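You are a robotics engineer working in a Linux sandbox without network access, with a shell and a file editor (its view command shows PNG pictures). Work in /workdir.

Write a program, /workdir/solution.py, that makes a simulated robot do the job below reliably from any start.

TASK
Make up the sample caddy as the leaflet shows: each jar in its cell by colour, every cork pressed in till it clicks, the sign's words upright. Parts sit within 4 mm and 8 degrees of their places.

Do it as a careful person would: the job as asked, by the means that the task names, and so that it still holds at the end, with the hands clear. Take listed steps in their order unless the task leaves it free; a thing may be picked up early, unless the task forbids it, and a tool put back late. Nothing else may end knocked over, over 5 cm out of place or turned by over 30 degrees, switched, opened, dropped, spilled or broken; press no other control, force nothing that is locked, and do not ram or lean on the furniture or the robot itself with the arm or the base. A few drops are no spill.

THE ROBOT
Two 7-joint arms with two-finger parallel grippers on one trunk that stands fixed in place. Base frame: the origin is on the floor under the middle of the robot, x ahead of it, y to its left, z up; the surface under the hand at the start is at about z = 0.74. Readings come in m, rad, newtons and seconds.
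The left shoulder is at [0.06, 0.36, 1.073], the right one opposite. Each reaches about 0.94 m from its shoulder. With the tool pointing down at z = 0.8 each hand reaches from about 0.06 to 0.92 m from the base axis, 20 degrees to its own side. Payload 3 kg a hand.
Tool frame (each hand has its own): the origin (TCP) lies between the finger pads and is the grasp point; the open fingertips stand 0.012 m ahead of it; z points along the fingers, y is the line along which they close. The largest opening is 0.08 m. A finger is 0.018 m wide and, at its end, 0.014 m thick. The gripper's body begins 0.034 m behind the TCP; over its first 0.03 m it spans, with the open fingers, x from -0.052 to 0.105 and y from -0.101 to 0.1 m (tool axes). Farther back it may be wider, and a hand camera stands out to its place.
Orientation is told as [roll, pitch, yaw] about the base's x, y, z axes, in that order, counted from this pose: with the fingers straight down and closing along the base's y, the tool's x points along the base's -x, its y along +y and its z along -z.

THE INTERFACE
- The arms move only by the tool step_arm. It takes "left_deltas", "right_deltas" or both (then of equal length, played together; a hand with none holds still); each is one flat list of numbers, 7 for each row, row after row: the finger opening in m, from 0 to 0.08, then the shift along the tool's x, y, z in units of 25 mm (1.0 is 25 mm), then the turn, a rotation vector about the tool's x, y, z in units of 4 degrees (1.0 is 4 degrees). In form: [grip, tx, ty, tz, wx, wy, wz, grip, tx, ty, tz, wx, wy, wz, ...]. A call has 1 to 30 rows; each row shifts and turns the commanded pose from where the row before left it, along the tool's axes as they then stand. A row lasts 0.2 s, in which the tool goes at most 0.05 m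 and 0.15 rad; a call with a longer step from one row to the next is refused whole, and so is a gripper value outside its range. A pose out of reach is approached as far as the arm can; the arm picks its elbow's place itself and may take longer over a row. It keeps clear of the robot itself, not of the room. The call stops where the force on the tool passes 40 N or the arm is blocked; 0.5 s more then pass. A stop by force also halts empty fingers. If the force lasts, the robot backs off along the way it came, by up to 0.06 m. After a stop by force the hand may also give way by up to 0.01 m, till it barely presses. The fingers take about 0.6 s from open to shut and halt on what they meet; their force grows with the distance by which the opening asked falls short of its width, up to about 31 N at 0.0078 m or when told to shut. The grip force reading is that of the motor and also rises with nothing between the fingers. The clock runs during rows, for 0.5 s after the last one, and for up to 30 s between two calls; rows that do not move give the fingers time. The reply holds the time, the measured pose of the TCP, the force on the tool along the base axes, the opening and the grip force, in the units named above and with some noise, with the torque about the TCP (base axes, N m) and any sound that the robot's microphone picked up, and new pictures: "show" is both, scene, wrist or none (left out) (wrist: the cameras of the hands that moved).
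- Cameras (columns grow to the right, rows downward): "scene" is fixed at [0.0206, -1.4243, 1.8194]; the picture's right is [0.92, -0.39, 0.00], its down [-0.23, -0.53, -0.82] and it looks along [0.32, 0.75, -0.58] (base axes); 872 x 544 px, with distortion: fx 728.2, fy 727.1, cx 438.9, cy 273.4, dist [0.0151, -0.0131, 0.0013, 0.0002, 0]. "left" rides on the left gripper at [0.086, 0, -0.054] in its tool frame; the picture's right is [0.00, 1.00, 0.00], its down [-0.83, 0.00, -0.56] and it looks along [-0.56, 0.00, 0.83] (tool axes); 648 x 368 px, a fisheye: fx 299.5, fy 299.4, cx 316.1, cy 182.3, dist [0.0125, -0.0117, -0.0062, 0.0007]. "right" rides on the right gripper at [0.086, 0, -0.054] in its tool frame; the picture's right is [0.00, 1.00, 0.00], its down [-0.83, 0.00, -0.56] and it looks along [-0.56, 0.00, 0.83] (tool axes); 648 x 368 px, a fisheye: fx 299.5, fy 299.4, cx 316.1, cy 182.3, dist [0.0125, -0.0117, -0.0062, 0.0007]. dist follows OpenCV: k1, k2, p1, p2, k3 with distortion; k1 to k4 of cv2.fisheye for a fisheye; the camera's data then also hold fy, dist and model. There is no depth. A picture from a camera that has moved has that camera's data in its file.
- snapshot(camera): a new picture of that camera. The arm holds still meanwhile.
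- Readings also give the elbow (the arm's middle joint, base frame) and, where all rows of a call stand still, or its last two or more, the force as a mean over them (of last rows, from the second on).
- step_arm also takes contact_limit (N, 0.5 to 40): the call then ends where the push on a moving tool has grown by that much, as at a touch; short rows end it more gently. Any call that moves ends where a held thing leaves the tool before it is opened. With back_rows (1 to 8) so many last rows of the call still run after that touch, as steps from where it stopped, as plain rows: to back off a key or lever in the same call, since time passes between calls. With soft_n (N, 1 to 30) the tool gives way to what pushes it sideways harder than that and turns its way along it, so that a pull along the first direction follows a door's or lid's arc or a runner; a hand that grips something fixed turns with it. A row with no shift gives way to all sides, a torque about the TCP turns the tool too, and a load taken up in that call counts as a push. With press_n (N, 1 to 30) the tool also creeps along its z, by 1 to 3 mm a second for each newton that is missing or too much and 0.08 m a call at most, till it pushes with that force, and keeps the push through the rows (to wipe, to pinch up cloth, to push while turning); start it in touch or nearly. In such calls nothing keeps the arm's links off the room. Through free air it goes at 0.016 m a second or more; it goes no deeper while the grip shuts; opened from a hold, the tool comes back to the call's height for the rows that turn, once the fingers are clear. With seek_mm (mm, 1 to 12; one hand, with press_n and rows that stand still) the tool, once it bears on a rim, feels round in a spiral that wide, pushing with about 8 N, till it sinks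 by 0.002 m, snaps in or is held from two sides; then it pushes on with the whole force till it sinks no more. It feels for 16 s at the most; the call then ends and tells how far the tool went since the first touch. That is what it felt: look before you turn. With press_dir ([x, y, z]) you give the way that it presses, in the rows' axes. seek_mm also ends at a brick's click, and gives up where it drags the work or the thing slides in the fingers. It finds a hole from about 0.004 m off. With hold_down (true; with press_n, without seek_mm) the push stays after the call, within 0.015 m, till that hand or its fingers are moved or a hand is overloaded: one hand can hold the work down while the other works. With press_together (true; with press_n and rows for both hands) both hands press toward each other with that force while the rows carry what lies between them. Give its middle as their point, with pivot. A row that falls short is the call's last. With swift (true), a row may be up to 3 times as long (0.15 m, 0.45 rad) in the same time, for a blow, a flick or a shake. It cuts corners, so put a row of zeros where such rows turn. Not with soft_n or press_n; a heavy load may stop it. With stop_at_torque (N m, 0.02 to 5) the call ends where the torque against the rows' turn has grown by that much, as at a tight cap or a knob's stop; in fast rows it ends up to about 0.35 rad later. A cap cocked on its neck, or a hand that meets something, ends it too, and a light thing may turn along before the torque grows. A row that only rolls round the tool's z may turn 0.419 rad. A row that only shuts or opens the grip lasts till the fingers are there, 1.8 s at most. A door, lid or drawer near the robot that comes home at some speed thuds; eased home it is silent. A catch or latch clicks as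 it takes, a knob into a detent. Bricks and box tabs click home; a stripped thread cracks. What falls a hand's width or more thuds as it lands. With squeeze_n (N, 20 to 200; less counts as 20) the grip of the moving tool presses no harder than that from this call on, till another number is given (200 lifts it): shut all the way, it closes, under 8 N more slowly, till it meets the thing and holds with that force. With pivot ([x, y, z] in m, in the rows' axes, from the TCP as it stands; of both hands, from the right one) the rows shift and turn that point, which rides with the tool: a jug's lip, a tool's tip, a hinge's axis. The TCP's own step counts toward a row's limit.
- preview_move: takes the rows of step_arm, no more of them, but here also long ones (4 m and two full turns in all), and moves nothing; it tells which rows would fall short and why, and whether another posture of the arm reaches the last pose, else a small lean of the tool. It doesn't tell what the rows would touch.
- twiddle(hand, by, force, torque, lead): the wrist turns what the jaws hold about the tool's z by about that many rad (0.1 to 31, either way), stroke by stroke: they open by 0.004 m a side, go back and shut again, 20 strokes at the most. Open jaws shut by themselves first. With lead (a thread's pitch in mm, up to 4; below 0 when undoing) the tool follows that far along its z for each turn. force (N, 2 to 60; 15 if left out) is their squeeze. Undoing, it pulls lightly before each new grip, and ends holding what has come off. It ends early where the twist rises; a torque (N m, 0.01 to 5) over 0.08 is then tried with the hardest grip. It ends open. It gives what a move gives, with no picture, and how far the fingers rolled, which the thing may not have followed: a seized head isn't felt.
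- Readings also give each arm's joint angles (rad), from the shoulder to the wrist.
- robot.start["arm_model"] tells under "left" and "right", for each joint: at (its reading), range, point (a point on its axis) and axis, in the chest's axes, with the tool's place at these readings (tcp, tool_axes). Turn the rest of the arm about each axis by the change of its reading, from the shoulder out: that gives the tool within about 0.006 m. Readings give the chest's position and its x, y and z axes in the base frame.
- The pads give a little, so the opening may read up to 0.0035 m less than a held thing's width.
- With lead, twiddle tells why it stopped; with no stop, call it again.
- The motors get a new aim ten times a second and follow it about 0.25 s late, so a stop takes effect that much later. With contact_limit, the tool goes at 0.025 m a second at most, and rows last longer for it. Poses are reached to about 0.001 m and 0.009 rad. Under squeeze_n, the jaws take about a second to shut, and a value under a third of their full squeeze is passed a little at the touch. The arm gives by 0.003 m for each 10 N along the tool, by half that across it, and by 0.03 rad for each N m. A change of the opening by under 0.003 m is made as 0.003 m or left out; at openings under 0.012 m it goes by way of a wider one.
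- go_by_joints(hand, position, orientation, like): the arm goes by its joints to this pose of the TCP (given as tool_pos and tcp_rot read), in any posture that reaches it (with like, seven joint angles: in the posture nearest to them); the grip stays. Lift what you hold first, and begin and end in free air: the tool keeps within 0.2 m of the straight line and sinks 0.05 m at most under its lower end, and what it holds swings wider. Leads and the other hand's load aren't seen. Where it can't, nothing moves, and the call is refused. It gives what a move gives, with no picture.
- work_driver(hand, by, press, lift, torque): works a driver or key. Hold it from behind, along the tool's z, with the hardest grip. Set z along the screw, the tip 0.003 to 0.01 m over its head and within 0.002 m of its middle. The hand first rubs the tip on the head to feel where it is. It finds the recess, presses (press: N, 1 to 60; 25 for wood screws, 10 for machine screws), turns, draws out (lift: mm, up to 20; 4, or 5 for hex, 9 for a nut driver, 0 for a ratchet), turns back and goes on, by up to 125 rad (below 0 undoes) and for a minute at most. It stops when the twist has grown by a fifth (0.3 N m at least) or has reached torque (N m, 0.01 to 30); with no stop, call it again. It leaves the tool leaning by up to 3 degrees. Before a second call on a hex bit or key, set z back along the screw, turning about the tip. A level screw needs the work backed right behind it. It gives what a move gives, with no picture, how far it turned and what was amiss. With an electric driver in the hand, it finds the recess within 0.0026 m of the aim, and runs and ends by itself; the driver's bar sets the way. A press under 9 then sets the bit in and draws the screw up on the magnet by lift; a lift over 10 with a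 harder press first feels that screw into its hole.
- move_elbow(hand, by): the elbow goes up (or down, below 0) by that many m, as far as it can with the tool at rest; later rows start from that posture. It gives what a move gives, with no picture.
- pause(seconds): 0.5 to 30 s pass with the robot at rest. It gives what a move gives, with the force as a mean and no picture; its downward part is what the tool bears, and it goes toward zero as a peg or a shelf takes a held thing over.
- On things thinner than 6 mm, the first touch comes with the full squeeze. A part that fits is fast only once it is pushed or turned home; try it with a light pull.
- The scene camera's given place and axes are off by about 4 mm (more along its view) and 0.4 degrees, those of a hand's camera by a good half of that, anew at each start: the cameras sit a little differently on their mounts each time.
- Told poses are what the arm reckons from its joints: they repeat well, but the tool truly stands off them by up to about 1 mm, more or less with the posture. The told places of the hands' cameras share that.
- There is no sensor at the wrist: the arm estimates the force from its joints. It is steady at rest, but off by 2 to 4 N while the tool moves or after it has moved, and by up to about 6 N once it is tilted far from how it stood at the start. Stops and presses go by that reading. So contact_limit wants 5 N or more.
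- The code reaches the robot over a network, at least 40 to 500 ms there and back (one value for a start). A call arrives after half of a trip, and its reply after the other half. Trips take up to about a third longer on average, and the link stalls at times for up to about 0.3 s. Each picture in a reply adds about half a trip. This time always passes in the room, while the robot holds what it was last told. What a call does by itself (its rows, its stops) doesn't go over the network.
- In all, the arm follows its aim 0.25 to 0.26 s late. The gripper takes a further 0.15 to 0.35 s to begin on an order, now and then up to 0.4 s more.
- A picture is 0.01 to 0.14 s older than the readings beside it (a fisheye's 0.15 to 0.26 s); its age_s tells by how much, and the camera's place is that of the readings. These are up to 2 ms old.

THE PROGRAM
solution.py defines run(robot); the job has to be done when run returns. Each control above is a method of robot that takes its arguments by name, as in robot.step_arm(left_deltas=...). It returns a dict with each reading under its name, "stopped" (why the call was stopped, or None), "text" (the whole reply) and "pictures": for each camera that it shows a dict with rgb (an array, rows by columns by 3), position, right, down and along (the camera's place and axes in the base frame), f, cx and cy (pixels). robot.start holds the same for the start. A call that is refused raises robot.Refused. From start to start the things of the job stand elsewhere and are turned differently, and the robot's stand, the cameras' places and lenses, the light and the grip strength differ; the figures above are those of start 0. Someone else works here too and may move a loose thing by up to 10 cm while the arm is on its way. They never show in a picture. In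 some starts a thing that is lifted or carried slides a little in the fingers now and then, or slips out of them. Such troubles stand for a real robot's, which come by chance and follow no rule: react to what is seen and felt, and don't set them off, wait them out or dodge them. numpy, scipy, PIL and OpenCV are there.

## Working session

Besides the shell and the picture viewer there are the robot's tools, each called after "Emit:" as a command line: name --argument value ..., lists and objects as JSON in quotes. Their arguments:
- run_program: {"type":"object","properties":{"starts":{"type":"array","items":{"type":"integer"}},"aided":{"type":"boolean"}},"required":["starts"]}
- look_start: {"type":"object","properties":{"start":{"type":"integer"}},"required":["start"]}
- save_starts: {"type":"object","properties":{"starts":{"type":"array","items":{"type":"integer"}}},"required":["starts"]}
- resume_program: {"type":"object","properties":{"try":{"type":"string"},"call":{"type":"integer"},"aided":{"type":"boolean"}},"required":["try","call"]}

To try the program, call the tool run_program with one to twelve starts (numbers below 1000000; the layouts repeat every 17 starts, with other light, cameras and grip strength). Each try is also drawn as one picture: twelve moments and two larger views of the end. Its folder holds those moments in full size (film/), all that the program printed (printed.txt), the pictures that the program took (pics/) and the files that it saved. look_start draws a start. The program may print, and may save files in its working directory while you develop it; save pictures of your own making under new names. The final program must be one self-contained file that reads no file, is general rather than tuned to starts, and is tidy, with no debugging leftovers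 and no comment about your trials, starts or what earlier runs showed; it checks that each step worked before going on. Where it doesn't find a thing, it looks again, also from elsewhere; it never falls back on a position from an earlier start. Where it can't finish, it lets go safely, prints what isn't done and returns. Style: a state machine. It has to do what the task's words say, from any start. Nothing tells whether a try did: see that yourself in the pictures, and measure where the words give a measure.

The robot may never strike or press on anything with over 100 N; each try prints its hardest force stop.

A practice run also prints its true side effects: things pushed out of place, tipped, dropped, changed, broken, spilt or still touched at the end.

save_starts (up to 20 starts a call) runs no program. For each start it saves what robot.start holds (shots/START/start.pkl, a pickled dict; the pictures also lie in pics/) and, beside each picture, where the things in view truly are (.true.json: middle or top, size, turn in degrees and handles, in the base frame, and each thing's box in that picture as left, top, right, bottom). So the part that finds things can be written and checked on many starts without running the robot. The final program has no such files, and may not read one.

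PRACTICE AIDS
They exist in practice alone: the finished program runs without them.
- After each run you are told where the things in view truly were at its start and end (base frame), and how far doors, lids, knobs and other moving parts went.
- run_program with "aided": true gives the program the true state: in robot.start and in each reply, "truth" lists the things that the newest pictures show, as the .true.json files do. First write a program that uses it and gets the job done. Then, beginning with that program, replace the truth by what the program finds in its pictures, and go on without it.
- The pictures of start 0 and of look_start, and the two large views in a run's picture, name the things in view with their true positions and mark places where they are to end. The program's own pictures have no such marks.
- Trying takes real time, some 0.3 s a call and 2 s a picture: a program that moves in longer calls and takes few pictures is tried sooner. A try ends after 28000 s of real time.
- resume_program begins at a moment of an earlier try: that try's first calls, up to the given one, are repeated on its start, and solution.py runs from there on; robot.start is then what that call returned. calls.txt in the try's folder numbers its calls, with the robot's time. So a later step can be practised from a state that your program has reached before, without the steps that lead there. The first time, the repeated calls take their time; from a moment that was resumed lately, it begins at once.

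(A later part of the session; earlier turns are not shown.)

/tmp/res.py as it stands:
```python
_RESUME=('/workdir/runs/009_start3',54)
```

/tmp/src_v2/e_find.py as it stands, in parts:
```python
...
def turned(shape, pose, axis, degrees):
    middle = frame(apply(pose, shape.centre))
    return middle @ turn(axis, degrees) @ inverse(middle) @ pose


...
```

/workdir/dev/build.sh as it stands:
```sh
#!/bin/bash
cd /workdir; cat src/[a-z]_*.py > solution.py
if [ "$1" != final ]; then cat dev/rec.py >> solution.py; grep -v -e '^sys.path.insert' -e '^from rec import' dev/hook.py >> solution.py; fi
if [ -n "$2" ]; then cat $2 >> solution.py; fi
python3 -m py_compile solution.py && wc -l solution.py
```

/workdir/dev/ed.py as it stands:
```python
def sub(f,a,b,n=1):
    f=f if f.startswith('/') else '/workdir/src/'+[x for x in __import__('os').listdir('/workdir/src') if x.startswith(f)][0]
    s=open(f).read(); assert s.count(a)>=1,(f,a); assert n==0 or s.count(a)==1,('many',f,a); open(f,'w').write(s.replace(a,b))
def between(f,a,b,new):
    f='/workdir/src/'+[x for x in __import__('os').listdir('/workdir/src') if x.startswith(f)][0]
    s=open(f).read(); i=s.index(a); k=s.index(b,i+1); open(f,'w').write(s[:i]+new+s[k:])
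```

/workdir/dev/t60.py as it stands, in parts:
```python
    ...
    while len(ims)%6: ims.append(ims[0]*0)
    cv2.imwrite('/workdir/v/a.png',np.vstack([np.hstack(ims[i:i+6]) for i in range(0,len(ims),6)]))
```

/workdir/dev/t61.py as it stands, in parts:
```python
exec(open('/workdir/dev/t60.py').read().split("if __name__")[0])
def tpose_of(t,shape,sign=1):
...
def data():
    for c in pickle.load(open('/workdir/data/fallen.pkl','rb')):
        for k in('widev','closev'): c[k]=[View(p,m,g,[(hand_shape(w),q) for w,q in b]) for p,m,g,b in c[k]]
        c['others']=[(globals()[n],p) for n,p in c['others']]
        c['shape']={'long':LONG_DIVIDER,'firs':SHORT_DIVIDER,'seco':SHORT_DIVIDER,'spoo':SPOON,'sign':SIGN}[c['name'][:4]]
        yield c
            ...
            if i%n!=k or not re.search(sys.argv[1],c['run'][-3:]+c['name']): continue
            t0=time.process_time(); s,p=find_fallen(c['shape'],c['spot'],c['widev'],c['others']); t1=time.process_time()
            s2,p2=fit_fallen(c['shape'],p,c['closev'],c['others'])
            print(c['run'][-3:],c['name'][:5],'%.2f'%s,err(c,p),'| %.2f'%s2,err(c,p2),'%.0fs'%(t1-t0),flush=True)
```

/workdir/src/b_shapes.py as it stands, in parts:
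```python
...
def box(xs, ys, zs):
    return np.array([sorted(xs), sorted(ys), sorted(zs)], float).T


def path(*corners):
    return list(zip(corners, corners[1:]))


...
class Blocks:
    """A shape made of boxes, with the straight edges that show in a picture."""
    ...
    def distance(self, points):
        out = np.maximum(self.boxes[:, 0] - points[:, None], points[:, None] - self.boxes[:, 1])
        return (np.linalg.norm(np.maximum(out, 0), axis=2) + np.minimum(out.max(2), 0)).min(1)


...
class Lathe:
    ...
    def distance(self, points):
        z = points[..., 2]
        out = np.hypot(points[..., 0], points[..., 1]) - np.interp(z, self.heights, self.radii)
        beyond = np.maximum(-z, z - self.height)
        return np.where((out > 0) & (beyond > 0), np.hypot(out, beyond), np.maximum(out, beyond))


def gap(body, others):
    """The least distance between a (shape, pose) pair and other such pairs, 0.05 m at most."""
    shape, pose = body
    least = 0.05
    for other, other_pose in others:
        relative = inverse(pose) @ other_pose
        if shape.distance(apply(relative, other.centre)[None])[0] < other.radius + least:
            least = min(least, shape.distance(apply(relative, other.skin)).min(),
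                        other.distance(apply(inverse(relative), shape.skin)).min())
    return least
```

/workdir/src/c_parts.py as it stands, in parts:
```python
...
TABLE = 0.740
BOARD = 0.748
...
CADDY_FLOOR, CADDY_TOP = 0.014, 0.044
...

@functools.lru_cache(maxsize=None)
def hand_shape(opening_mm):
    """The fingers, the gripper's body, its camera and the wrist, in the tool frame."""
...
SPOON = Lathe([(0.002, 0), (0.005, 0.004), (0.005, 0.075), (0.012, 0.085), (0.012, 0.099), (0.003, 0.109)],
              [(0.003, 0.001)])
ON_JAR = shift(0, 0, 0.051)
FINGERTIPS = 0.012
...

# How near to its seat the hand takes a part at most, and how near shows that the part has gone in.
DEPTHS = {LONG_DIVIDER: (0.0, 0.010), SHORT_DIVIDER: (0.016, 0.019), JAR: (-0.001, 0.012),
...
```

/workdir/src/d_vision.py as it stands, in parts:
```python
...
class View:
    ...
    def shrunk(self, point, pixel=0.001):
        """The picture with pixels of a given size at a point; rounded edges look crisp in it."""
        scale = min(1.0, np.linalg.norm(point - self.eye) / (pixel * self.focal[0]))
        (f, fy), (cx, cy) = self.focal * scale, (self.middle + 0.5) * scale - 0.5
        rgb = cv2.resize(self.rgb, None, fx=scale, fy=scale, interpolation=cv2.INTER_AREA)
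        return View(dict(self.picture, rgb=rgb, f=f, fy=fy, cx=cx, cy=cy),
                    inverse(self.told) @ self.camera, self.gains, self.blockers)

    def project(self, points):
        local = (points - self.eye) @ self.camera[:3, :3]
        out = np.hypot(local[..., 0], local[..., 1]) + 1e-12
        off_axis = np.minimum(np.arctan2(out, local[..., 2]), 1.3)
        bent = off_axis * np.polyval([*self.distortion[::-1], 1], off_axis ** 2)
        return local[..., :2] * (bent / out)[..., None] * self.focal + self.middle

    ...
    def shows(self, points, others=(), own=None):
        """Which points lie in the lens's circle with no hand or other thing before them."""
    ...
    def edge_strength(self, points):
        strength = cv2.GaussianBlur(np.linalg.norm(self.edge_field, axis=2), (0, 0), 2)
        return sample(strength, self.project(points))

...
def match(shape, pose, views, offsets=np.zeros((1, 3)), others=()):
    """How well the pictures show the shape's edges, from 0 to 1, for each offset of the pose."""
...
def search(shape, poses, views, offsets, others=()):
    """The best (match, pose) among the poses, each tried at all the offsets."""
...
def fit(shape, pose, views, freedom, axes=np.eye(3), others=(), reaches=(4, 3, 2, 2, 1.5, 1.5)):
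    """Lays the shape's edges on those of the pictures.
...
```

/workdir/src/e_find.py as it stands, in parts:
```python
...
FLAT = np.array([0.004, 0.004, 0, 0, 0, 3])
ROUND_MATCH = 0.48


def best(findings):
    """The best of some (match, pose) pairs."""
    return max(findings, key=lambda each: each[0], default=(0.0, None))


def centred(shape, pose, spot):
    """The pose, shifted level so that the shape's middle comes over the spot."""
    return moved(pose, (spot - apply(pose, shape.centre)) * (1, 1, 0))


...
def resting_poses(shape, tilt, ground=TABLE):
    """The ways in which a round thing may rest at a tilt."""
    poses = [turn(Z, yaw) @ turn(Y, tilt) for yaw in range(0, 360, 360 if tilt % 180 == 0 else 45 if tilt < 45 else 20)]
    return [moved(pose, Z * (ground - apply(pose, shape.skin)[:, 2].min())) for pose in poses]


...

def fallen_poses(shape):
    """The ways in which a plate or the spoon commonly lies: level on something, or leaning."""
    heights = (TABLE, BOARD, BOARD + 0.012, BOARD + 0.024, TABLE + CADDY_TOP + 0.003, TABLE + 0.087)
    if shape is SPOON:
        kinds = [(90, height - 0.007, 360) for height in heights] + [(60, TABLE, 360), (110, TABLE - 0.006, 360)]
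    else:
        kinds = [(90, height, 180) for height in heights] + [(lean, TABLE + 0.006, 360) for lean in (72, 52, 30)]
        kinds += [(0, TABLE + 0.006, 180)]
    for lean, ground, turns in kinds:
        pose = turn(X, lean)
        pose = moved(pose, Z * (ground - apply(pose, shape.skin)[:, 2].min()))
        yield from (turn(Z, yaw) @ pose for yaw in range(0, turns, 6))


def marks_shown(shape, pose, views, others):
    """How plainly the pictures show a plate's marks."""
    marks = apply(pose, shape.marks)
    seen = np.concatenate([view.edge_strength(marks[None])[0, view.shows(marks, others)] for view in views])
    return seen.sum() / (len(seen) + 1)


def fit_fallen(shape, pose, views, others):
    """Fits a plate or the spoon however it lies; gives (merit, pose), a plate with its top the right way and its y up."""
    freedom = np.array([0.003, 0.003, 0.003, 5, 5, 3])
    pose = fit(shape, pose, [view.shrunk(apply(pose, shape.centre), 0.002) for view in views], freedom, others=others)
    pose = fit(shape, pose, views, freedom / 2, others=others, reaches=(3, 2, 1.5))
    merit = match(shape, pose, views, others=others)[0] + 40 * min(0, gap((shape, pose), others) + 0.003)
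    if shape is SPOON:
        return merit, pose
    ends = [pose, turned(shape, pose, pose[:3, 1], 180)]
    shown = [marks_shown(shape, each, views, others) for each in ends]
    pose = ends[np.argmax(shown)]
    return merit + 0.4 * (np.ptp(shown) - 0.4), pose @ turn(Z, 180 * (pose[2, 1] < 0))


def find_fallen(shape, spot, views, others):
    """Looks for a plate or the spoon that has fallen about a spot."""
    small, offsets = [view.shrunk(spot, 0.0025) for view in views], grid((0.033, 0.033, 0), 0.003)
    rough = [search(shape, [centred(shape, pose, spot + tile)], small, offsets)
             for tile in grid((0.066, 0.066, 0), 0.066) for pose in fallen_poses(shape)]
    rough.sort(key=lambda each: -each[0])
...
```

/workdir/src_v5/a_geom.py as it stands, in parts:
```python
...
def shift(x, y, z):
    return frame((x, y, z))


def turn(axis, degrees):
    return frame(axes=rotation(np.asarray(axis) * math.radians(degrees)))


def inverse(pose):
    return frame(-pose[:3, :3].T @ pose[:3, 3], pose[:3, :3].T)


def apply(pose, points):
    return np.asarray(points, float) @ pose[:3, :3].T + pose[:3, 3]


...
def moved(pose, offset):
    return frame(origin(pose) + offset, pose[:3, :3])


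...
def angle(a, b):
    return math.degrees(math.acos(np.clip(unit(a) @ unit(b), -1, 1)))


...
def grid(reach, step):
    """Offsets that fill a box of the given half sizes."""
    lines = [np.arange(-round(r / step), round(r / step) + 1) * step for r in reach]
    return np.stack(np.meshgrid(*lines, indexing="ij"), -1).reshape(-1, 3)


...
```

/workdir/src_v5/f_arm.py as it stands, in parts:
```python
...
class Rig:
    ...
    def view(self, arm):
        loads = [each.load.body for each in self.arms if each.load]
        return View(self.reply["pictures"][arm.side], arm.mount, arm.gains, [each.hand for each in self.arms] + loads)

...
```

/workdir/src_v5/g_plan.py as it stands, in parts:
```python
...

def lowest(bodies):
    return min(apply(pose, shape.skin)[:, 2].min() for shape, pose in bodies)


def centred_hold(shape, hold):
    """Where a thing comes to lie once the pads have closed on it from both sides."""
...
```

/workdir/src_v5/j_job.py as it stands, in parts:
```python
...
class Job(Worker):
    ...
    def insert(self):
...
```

```bash
cd /workdir; ls runs | tail -8; grep -n -e TRUE -e touch -e caddy runs/024*/log.txt | cut -c1-150 | sed -n 1,80p; cat dev/resume.sh
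```

```text
019_start131
019_start133
019_start135
020_start120
021_start120
022_start120
023_start120
024_start120
2:[  1 266.4 c0]   TRUE start ([0.657, -0.107, 0.749], 90, -96.0, [0.748, 0.751])
6:[  3 269.4 c0] touch 0.3
8:[  4 271.0 c0]   TRUE dragged ([0.636, -0.106, 0.749], 90, -97.0, [0.748, 0.751])
10:[  5 275.1 c0]   TRUE left ([0.636, -0.106, 0.749], 90, -97.0, [0.748, 0.751])
14:[  7 277.9 c0] touch 0.4
16:[  8 279.5 c0]   TRUE pinched ([0.636, -0.106, 0.75], 90, -97.0, [0.748, 0.751])
18:[  9 281.2 c0]   TRUE lifted ([0.636, -0.106, 0.81], 90, -97.0, [0.808, 0.811])
20:[ 10 285.8 c0]   TRUE over caddy ([0.399, -0.074, 0.806], 90, 178.0, [0.804, 0.807])
24:[ 12 288.7 c0] touch 0.3
27:[ 14 291.7 c0]   TRUE laid ([0.399, -0.073, 0.785], 90, 178.0, [0.784, 0.787])
33:[ 17 296.8 c0]   TRUE under ([0.399, -0.073, 0.785], 90, 178.0, [0.784, 0.787])
35:[ 18 297.9 c0]   TRUE 11.653285959271964 ([0.398, -0.07, 0.788], 98, 179.0, [0.784, 0.792])
37:[ 19 299.0 c0]   TRUE 23.306571918543927 ([0.398, -0.066, 0.79], 104, 180.0, [0.784, 0.796])
39:[ 20 300.1 c0]   TRUE 34.95985787781589 ([0.399, -0.061, 0.793], 111, 180.0, [0.784, 0.801])
41:[ 21 301.1 c0]   TRUE G ([0.399, -0.062, 0.791], 106, 180.0, [0.784, 0.798])
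43:[ 22 302.4 c0]   TRUE shut ([0.397, -0.05, 0.785], 90, 172.0, [0.784, 0.787])
45:[ 23 305.1 c0]   TRUE upright ([0.397, -0.05, 0.785], 90, 172.0, [0.784, 0.787])
51:[ 27 317.9 c1]   TRUE start ([0.39, 0.388, 0.741], 90, -60.0, [0.74, 0.743])
55:[ 29 320.6 c1] touch 0.4
57:[ 30 325.4 c1]   TRUE dragged ([0.401, 0.204, 0.741], 90, -1.0, [0.74, 0.743])
59:[ 31 327.1 c1]   TRUE left ([0.4, 0.204, 0.741], 90, -1.0, [0.74, 0.743])
65:[ 34 333.7 c1] touch 0.3
67:[ 35 336.6 c1]   TRUE at stop ([0.401, 0.173, 0.742], 90, 0.0, [0.74, 0.743])
68:[ 35 336.6 c1] caddy ([0.401, 0.017, 0.762], 0, -90.0, [0.74, 0.784])
70:[ 36 337.9 c1]   TRUE 5 ([0.401, 0.172, 0.746], 94, 0.0, [0.74, 0.752])
72:[ 37 339.4 c1]   TRUE 12 ([0.4, 0.169, 0.755], 103, 0.0, [0.74, 0.769])
74:[ 38 342.1 c1]   TRUE 25 ([0.4, 0.164, 0.767], 116, 0.0, [0.74, 0.793])
76:[ 39 344.6 c1]   TRUE 40 ([0.401, 0.155, 0.778], 130, 0.0, [0.74, 0.817])
78:[ 40 346.9 c1]   TRUE 55 ([0.401, 0.143, 0.789], 147, 0.0, [0.74, 0.838])
80:[ 41 349.6 c1]   TRUE 70 ([0.401, 0.131, 0.795], 160, 0.0, [0.74, 0.849])
82:[ 42 352.0 c1]   TRUE 85 ([0.401, 0.117, 0.797], 174, 0.0, [0.74, 0.855])
84:[ 43 353.5 c1]   TRUE 92 ([0.401, 0.111, 0.798], 178, 0.0, [0.74, 0.855])
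86:[ 44 355.6 c1]   TRUE 100 ([0.401, 0.169, 0.741], 90, 0.0, [0.74, 0.743])
87:[ 44 355.6 c1] caddy ([0.401, 0.012, 0.762], 0, -90.0, [0.74, 0.784])
89:[ 45 357.4 c1]   TRUE up ([0.401, 0.169, 0.741], 90, 0.0, [0.74, 0.743])
91:[ 46 360.4 c1]   TRUE parked ([0.401, 0.169, 0.741], 90, 0.0, [0.74, 0.743])
96:[ 49 368.1 c1] touch 0.5
98:[ 50 369.4 c1]   TRUE shut ([0.398, -0.128, 0.745], 90, -79.0, [0.738, 0.752])
103:[ 54 377.8 c1]   TRUE moved ([0.438, -0.25, 0.745], 90, -10.0, [0.739, 0.752])
108:[ 60 391.6 c2]   TRUE start ([0.438, -0.25, 0.745], 90, -10.0, [0.739, 0.752])
112:[ 62 394.6 c2] touch 0.1
114:[ 63 395.9 c2]   TRUE shut ([0.44, -0.25, 0.746], 90, -10.0, [0.739, 0.752])
116:[ 64 397.6 c2]   TRUE lifted ([0.439, -0.25, 0.825], 90, -10.0, [0.819, 0.832])
123:[ 67 405.4 c2]   see_caddy  | vs truth [-1.6 1.9 0.0] tilt 0 yaw -90.0
132:[ 72 426.7 c2]     TEXT ['the right tool went since the first touch: [-0.0005, -0.0029, -0.0021]']
#!/bin/bash
# usage: resume.sh 008_start3 38
echo "_RESUME=('/workdir/runs/$1',$2)" > /tmp/res.py; bash /workdir/dev/build.sh dev /tmp/res.py
```

```bash
cd /workdir; cat > /tmp/p.py <<'E'
import sys; sys.path.insert(0,'/workdir/dev')
from ed import *
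s=open('/workdir/src/e_find.py').read()
s=s[:s.index('def fallen_poses')]+'''def fallen_poses(shape):
    """The ways in which a plate or the spoon may lie: first those that are level on something, then those that lean."""
    for kinds in ([(90, ground) for ground in LEVELS], [(lean, TABLE + 0.006) for lean in range(0, 121, 10)]):
        poses = [moved(turn(X, lean), Z * (ground - lowest([(shape, turn(X, lean))]))) for lean, ground in kinds]
        yield [turn(Z, yaw) @ pose for pose in poses for yaw in range(0, 360, 6)]


def unrest(shape, pose, others):
    """How far a thing floats above all others or lies inside one; upright, it may stand in a slot."""
    least = min(gap((shape, pose), others), lowest([(shape, pose)]) - TABLE)
    return max(0, least) if angle(pose[:3, 2], Z) < 8 else abs(least)


def marks_shown(shape, pose, views, others):
    """How plainly the pictures show a plate's marks."""
    marks = apply(pose, shape.marks)
    seen = np.concatenate([view.edge_strength(marks[None])[0, view.shows(marks, others)] for view in views])
    return seen.sum() / (len(seen) + 1)


def fit_fallen(shape, pose, views, others, freedom):
    """Fits a plate or the spoon; gives (merit, pose), with its top the right way and its y up."""
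    small = [view.shrunk(apply(pose, shape.centre), 0.002) for view in views]
    pose = fit(shape, pose, small, freedom, others=others)
    pose = fit(shape, pose, views, freedom / 2, others=others, reaches=(3, 2, 1.5))
    merit = match(shape, pose, views + small, others=others)[0] - 40 * max(0, unrest(shape, pose, others) - 0.003)
    if isinstance(shape, Plate):
        ends = [pose, turned(shape, pose, pose[:3, 1], 180)]
        shown = [marks_shown(shape, each, views, others) for each in ends]
        merit, pose = merit + 0.4 * (np.ptp(shown) - 0.4), ends[np.argmax(shown)]
    return merit, pose @ turn(Z, 180 * (pose[2, 1] < 0))


def find_fallen(shape, last, spot, reach, views, others):
    """Looks for a plate or the spoon where it last was, and within reach of a spot."""
    def alike(pose, other):
        return shape.distance(apply(inverse(other) @ pose, shape.skin)).max() < 0.006

    small, offsets = [view.shrunk(spot, 0.0025) for view in views], grid((0.033, 0.033, 0), 0.003)
    twins = [pose for other, pose in others if other is shape]
    found = []
    for poses in fallen_poses(shape):
        rough = [search(shape, [centred(shape, pose, spot + tile)], small, offsets)
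                 for tile in grid((reach - 0.033, reach - 0.033, 0), 0.066) for pose in poses]
        kept = [last]
        for _, pose in sorted(rough, key=lambda each: -each[0])[:500]:
            if len(kept) < 20 and not any(alike(pose, other) for other in kept) and unrest(shape, pose, others) < 0.008:
                kept.append(pose)
        for pose, (freedom, doubt) in itertools.product(kept, ((FLAT, 0), (LOOSE, 0.04))):
            merit, pose = fit_fallen(shape, pose, views, others, freedom)
            if not any(alike(pose, twin) for twin in twins):
                found.append((merit - doubt, pose))
        if best(found)[0] > 0.8:
            break
    return best(found)
'''
open('/workdir/src/e_find.py','w').write(s)
sub('e_','ROUND_MATCH = 0.48\n','LOOSE = np.array([0.003, 0.003, 0.003, 5, 5, 3])\nROUND_MATCH = 0.48\n')
sub('g_','''def lowest(bodies):
    return min(apply(pose, shape.skin)[:, 2].min() for shape, pose in bodies)


''','')
sub('b_','''def gap(body, others):''','''def lowest(bodies):
    return min(apply(pose, shape.skin)[:, 2].min() for shape, pose in bodies)


def gap(body, others):''')
sub('e_','Z * (ground - apply(pose, shape.skin)[:, 2].min())','Z * (ground - lowest([(shape, pose)]))')
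sub('c_','''@functools.lru_cache(maxsize=None)
def hand_shape''','''def lying_spoon_shape():
    """The spoon's outline as it shows on the flat of its bowl."""
    half = [(0.005, 0.002), (0.005, 0.078)]
    half += [(0.0125 * math.sin(a), 0.093 - 0.016 * math.cos(a)) for a in np.linspace(0.4, math.pi, 9)]
    rim = [(x, 0, z) for x, z in half] + [(-x, 0, z) for x, z in half[-2::-1]]
    return Blocks([box((-0.001, 0.001), (-0.005, 0.005), (0, 0.109))], path(*rim, rim[0]) + path(*rim[2:-2]), 0.003)


@functools.lru_cache(maxsize=None)
def hand_shape''')
sub('c_','ON_JAR = shift','LYING_SPOON = lying_spoon_shape()\nON_JAR = shift')
sub('c_','# How near to its seat','''# The heights at which a fallen plate may lie: the table, a board, the rails, the caddy, dividers, corks.
LEVELS = (TABLE, BOARD, BOARD + 0.012, BOARD + 0.025, TABLE + CADDY_TOP, BOARD + 0.040, TABLE + 0.088)

# How near to its seat''')
sub('/workdir/dev/t61.py',"""s,p=find_fallen(c['shape'],c['spot'],c['widev'],c['others']); t1=time.process_time()
            s2,p2=fit_fallen(c['shape'],p,c['closev'],c['others'])""","""sh=LYING_SPOON if c['shape'] is SPOON else c['shape']; s,p=find_fallen(sh,shift(*c['spot'][:2],.9),c['spot'],.1,c['widev'],c['others']); t1=time.process_time()
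            s2,p2=find_fallen(sh,p,apply(p,sh.centre),.03,c['closev'],c['others'])""")
sub('/workdir/dev/t61.py',"print(c['run'][-3:]","print(i,c['run'][-3:]")
sub('/workdir/dev/t61.py',"'%.0fs'%(t1-t0)","'%.0fs+%.0f'%(t1-t0,time.process_time()-t1)")
E
python3 /tmp/p.py; (python3 dev/t61.py . 0/2 > /tmp/o0 2>&1 & python3 dev/t61.py . 1/2 > /tmp/o1 2>&1; wait); sort -n /tmp/o0 /tmp/o1
```

```text
0 120 long  0.93 d [ -0.8   0.9   0.5] tilt  90/ 90 yaw -0.6 top>-180 | 1.00 d [ -0.8   1.1   0.5] tilt  90/ 90 yaw -0.6 top>-180 18s+4
1 120 first 0.95 d [ -0.1   1.1   0.5] tilt  90/ 90 yaw  0.2 top> 174 | 0.96 d [ -0.5   1.4   0.5] tilt  90/ 90 yaw  0.1 top> 174 12s+3
2 120 spoon 0.88 d [ -0.9   0.8   0.0] tilt  90/ 90 yaw -0.5 top>-169 | 0.87 d [ -0.8   1.0   0.0] tilt  90/ 90 yaw  0.0 top>-169 13s+3
3 120 sign 0.59 d [  2.2  -3.8   6.5] tilt  90/ 90 yaw -0.1 top>-150 | 0.78 d [ -2.1  -3.1   1.5] tilt  92/ 90 yaw  0.1 top>-150 51s+11
4 121 secon 0.84 d [ 48.5  10.2  -8.2] tilt 138/  4 yaw -4.1 top>  -8 | 0.86 d [ 49.8  10.6  -9.5] tilt 137/  4 yaw -3.7 top>  -9 34s+3
5 121 spoon 0.81 d [ -3.3  -0.4   0.0] tilt  90/ 90 yaw -2.0 top> -24 | 0.85 d [ -2.5  -0.6   0.0] tilt  90/ 90 yaw -0.9 top> -23 14s+3
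6 121 sign 0.49 d [107.2 -27.5  55.7] tilt  30/ 90 yaw -37.6 top> 157 | 0.53 d [141.2 -48.6  63.5] tilt 175/ 90 yaw -35.4 top> -67 52s+10
7 122 long  0.89 d [  0.3  -1.4  -0.5] tilt  88/ 90 yaw -0.5 top> 174 | 0.97 d [ -0.2  -1.3  -0.5] tilt  88/ 90 yaw -0.5 top> 174 16s+4
8 122 first 0.84 d [  0.5  -1.6   0.4] tilt  89/ 93 yaw -0.1 top> 146 | 0.92 d [  0.4  -1.4   0.4] tilt  89/ 93 yaw  0.0 top> 146 13s+4
9 122 spoon 0.85 d [ 96.1  43.0  38.0] tilt  40/ 90 yaw 37.4 top>-171 | 0.77 d [ 61.9  73.1  -2.0] tilt  90/ 90 yaw -67.7 top> -96 35s+5
10 122 sign 0.41 d [149.6  26.6  50.7] tilt  38/ 90 yaw -38.6 top> 162 | 0.60 d [180.1  61.3  62.2] tilt 171/ 90 yaw  0.9 top>-178 50s+9
11 123 long  0.90 d [  5.0   2.2  -7.5] tilt  90/ 90 yaw  0.0 top>-161 | 1.02 d [  1.4   1.1   0.5] tilt  90/ 90 yaw -0.5 top>-162 15s+4
12 123 first 0.82 d [  2.7   0.9  -2.5] tilt  90/ 90 yaw -0.4 top> 171 | 0.92 d [  2.9   1.7  -2.5] tilt  90/ 90 yaw -1.0 top> 170 12s+3
13 123 spoon 0.81 d [130.5  64.7  38.0] tilt  40/ 90 yaw 46.2 top>-165 | 0.87 d [134.3  67.8  24.6] tilt 120/ 90 yaw 11.4 top> -20 34s+5
14 123 sign 0.49 d [ -4.2  -4.2  16.5] tilt 100/ 90 yaw  0.6 top>-149 | 0.65 d [ -5.3  -0.2   6.0] tilt  91/ 90 yaw  0.3 top>-150 49s+10
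15 124 sign 0.79 d [ 88.8 -67.2   0.0] tilt  36/ 90 yaw -1.6 top> 175 | 0.62 d [ 87.2 -52.2  -7.5] tilt  48/ 90 yaw -0.3 top> 180 48s+10
16 124 spoon 0.78 d [ -4.5  36.6  45.9] tilt  20/ 90 yaw 42.6 top>-179 | 0.72 d [-11.2  46.1  42.6] tilt  25/ 90 yaw 59.8 top>-162 35s+6
17 126 long  0.85 d [ 33.3 -17.6  -5.0] tilt  50/ 32 yaw  0.2 top>-179 | 0.82 d [ 33.8 -16.9  -5.0] tilt  50/ 32 yaw  0.3 top>-179 41s+4
18 126 first 0.83 d [  2.0  -1.7  -4.5] tilt  90/ 97 yaw  1.0 top> 110 | 0.88 d [  0.1  -1.7   0.3] tilt  96/ 97 yaw -0.2 top> 109 12s+3
19 126 spoon 0.92 d [ 75.3  37.5  27.4] tilt  43/ 90 yaw 28.8 top>-172 | 0.92 d [ 74.2  37.8  25.9] tilt  47/ 90 yaw 28.1 top>-173 34s+2
20 126 sign 0.67 d [  4.7   0.7   0.5] tilt  90/ 90 yaw  0.2 top>  30 | 0.58 d [  2.3   2.1   0.5] tilt  90/ 90 yaw  0.6 top>  31 48s+10
21 128 long  0.94 d [  0.4  -0.4   0.5] tilt  90/ 90 yaw -0.1 top> 180 | 0.97 d [  0.1  -0.6   0.5] tilt  90/ 90 yaw -0.1 top> 180 16s+4
22 128 secon 0.80 d [ 11.7   1.2 -11.5] tilt  90/ 90 yaw  3.6 top>   5 | 0.81 d [ 14.6   0.2 -11.5] tilt  90/ 90 yaw -0.8 top>   0 32s+3
23 128 spoon 0.93 d [139.7  -8.2  38.0] tilt  40/ 90 yaw 17.2 top>-179 | 0.83 d [138.9 -12.1  22.2] tilt  58/ 90 yaw  9.5 top> 174 34s+4
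24 130 sign 0.86 d [  1.3   4.4  -5.5] tilt  90/ 90 yaw -0.4 top> 177 | 0.88 d [  0.6   2.3   1.9] tilt  89/ 90 yaw -0.7 top> 176 19s+5
25 130 spoon 0.81 d [ 39.6   3.6  42.7] tilt  30/ 90 yaw 39.7 top>-170 | 0.78 d [ 31.9  10.0  38.0] tilt  40/ 90 yaw 43.9 top>-166 35s+6
26 131 sign 0.93 d [ -0.6  -0.5   0.5] tilt  90/ 90 yaw -0.2 top> 180 | 0.95 d [ -0.3  -0.5   0.5] tilt  90/ 90 yaw -0.4 top> 180 19s+5
27 131 spoon 0.83 d [108.3  15.1  38.0] tilt  40/ 90 yaw 45.1 top>-166 | 0.75 d [ 89.3 -11.6   7.4] tilt 100/ 90 yaw -41.2 top> -72 35s+5
28 133 sign 0.90 d [  0.8  -0.7   0.5] tilt  90/ 90 yaw -0.4 top> 178 | 0.91 d [  0.9  -0.8   0.5] tilt  90/ 90 yaw -0.3 top> 178 19s+4
29 133 spoon 0.81 d [112.8  32.1  38.0] tilt  40/ 90 yaw 45.8 top>-166 | 0.77 d [ 88.4  47.0   7.4] tilt  80/ 90 yaw -75.4 top>-107 35s+5
30 135 sign 0.74 d [ 39.6   6.4  -5.2] tilt  38/ 40 yaw -0.4 top>-179 | 0.60 d [ 16.2  26.6 -50.5] tilt  90/ 40 yaw -1.5 top>  -0 51s+11
31 135 spoon 0.86 d [ -0.8  -1.2   0.0] tilt  90/ 90 yaw -0.8 top>-150 | 0.84 d [ -1.2  -1.0   0.0] tilt  90/ 90 yaw  0.1 top>-149 13s+3
```

```bash
cd /workdir; cat > /tmp/a.py <<'E'
exec(open('/workdir/dev/t61.py').read().rsplit('if __name__',1)[0])
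D=list(data()); ims=[]
for i in map(int,sys.argv[1:]):
    c=D[i]
    for v in c['widev']:
        u=v.project(np.array([c['truth']['centre']]))[0]
        im=cv2.getRectSubPix(np.clip(v.rgb[:,:,::-1]*1.3,0,255).astype(np.uint8),(260,200),(float(u[0]),float(np.clip(u[1],100,268))))
        im=cv2.resize(cv2.rotate(im,cv2.ROTATE_180),None,fx=1.5,fy=1.5,interpolation=cv2.INTER_CUBIC); cv2.putText(im,str(i),(3,15),0,.5,(0,255,255),1); ims.append(im)
while len(ims)%4: ims.append(ims[0]*0)
cv2.imwrite('/workdir/v/a.png',np.vstack([np.hstack(ims[i:i+4]) for i in range(0,len(ims),4)]))
E
python3 /tmp/a.py 9 19 23 27 4 17 22 30
```

```text
(no output)
```

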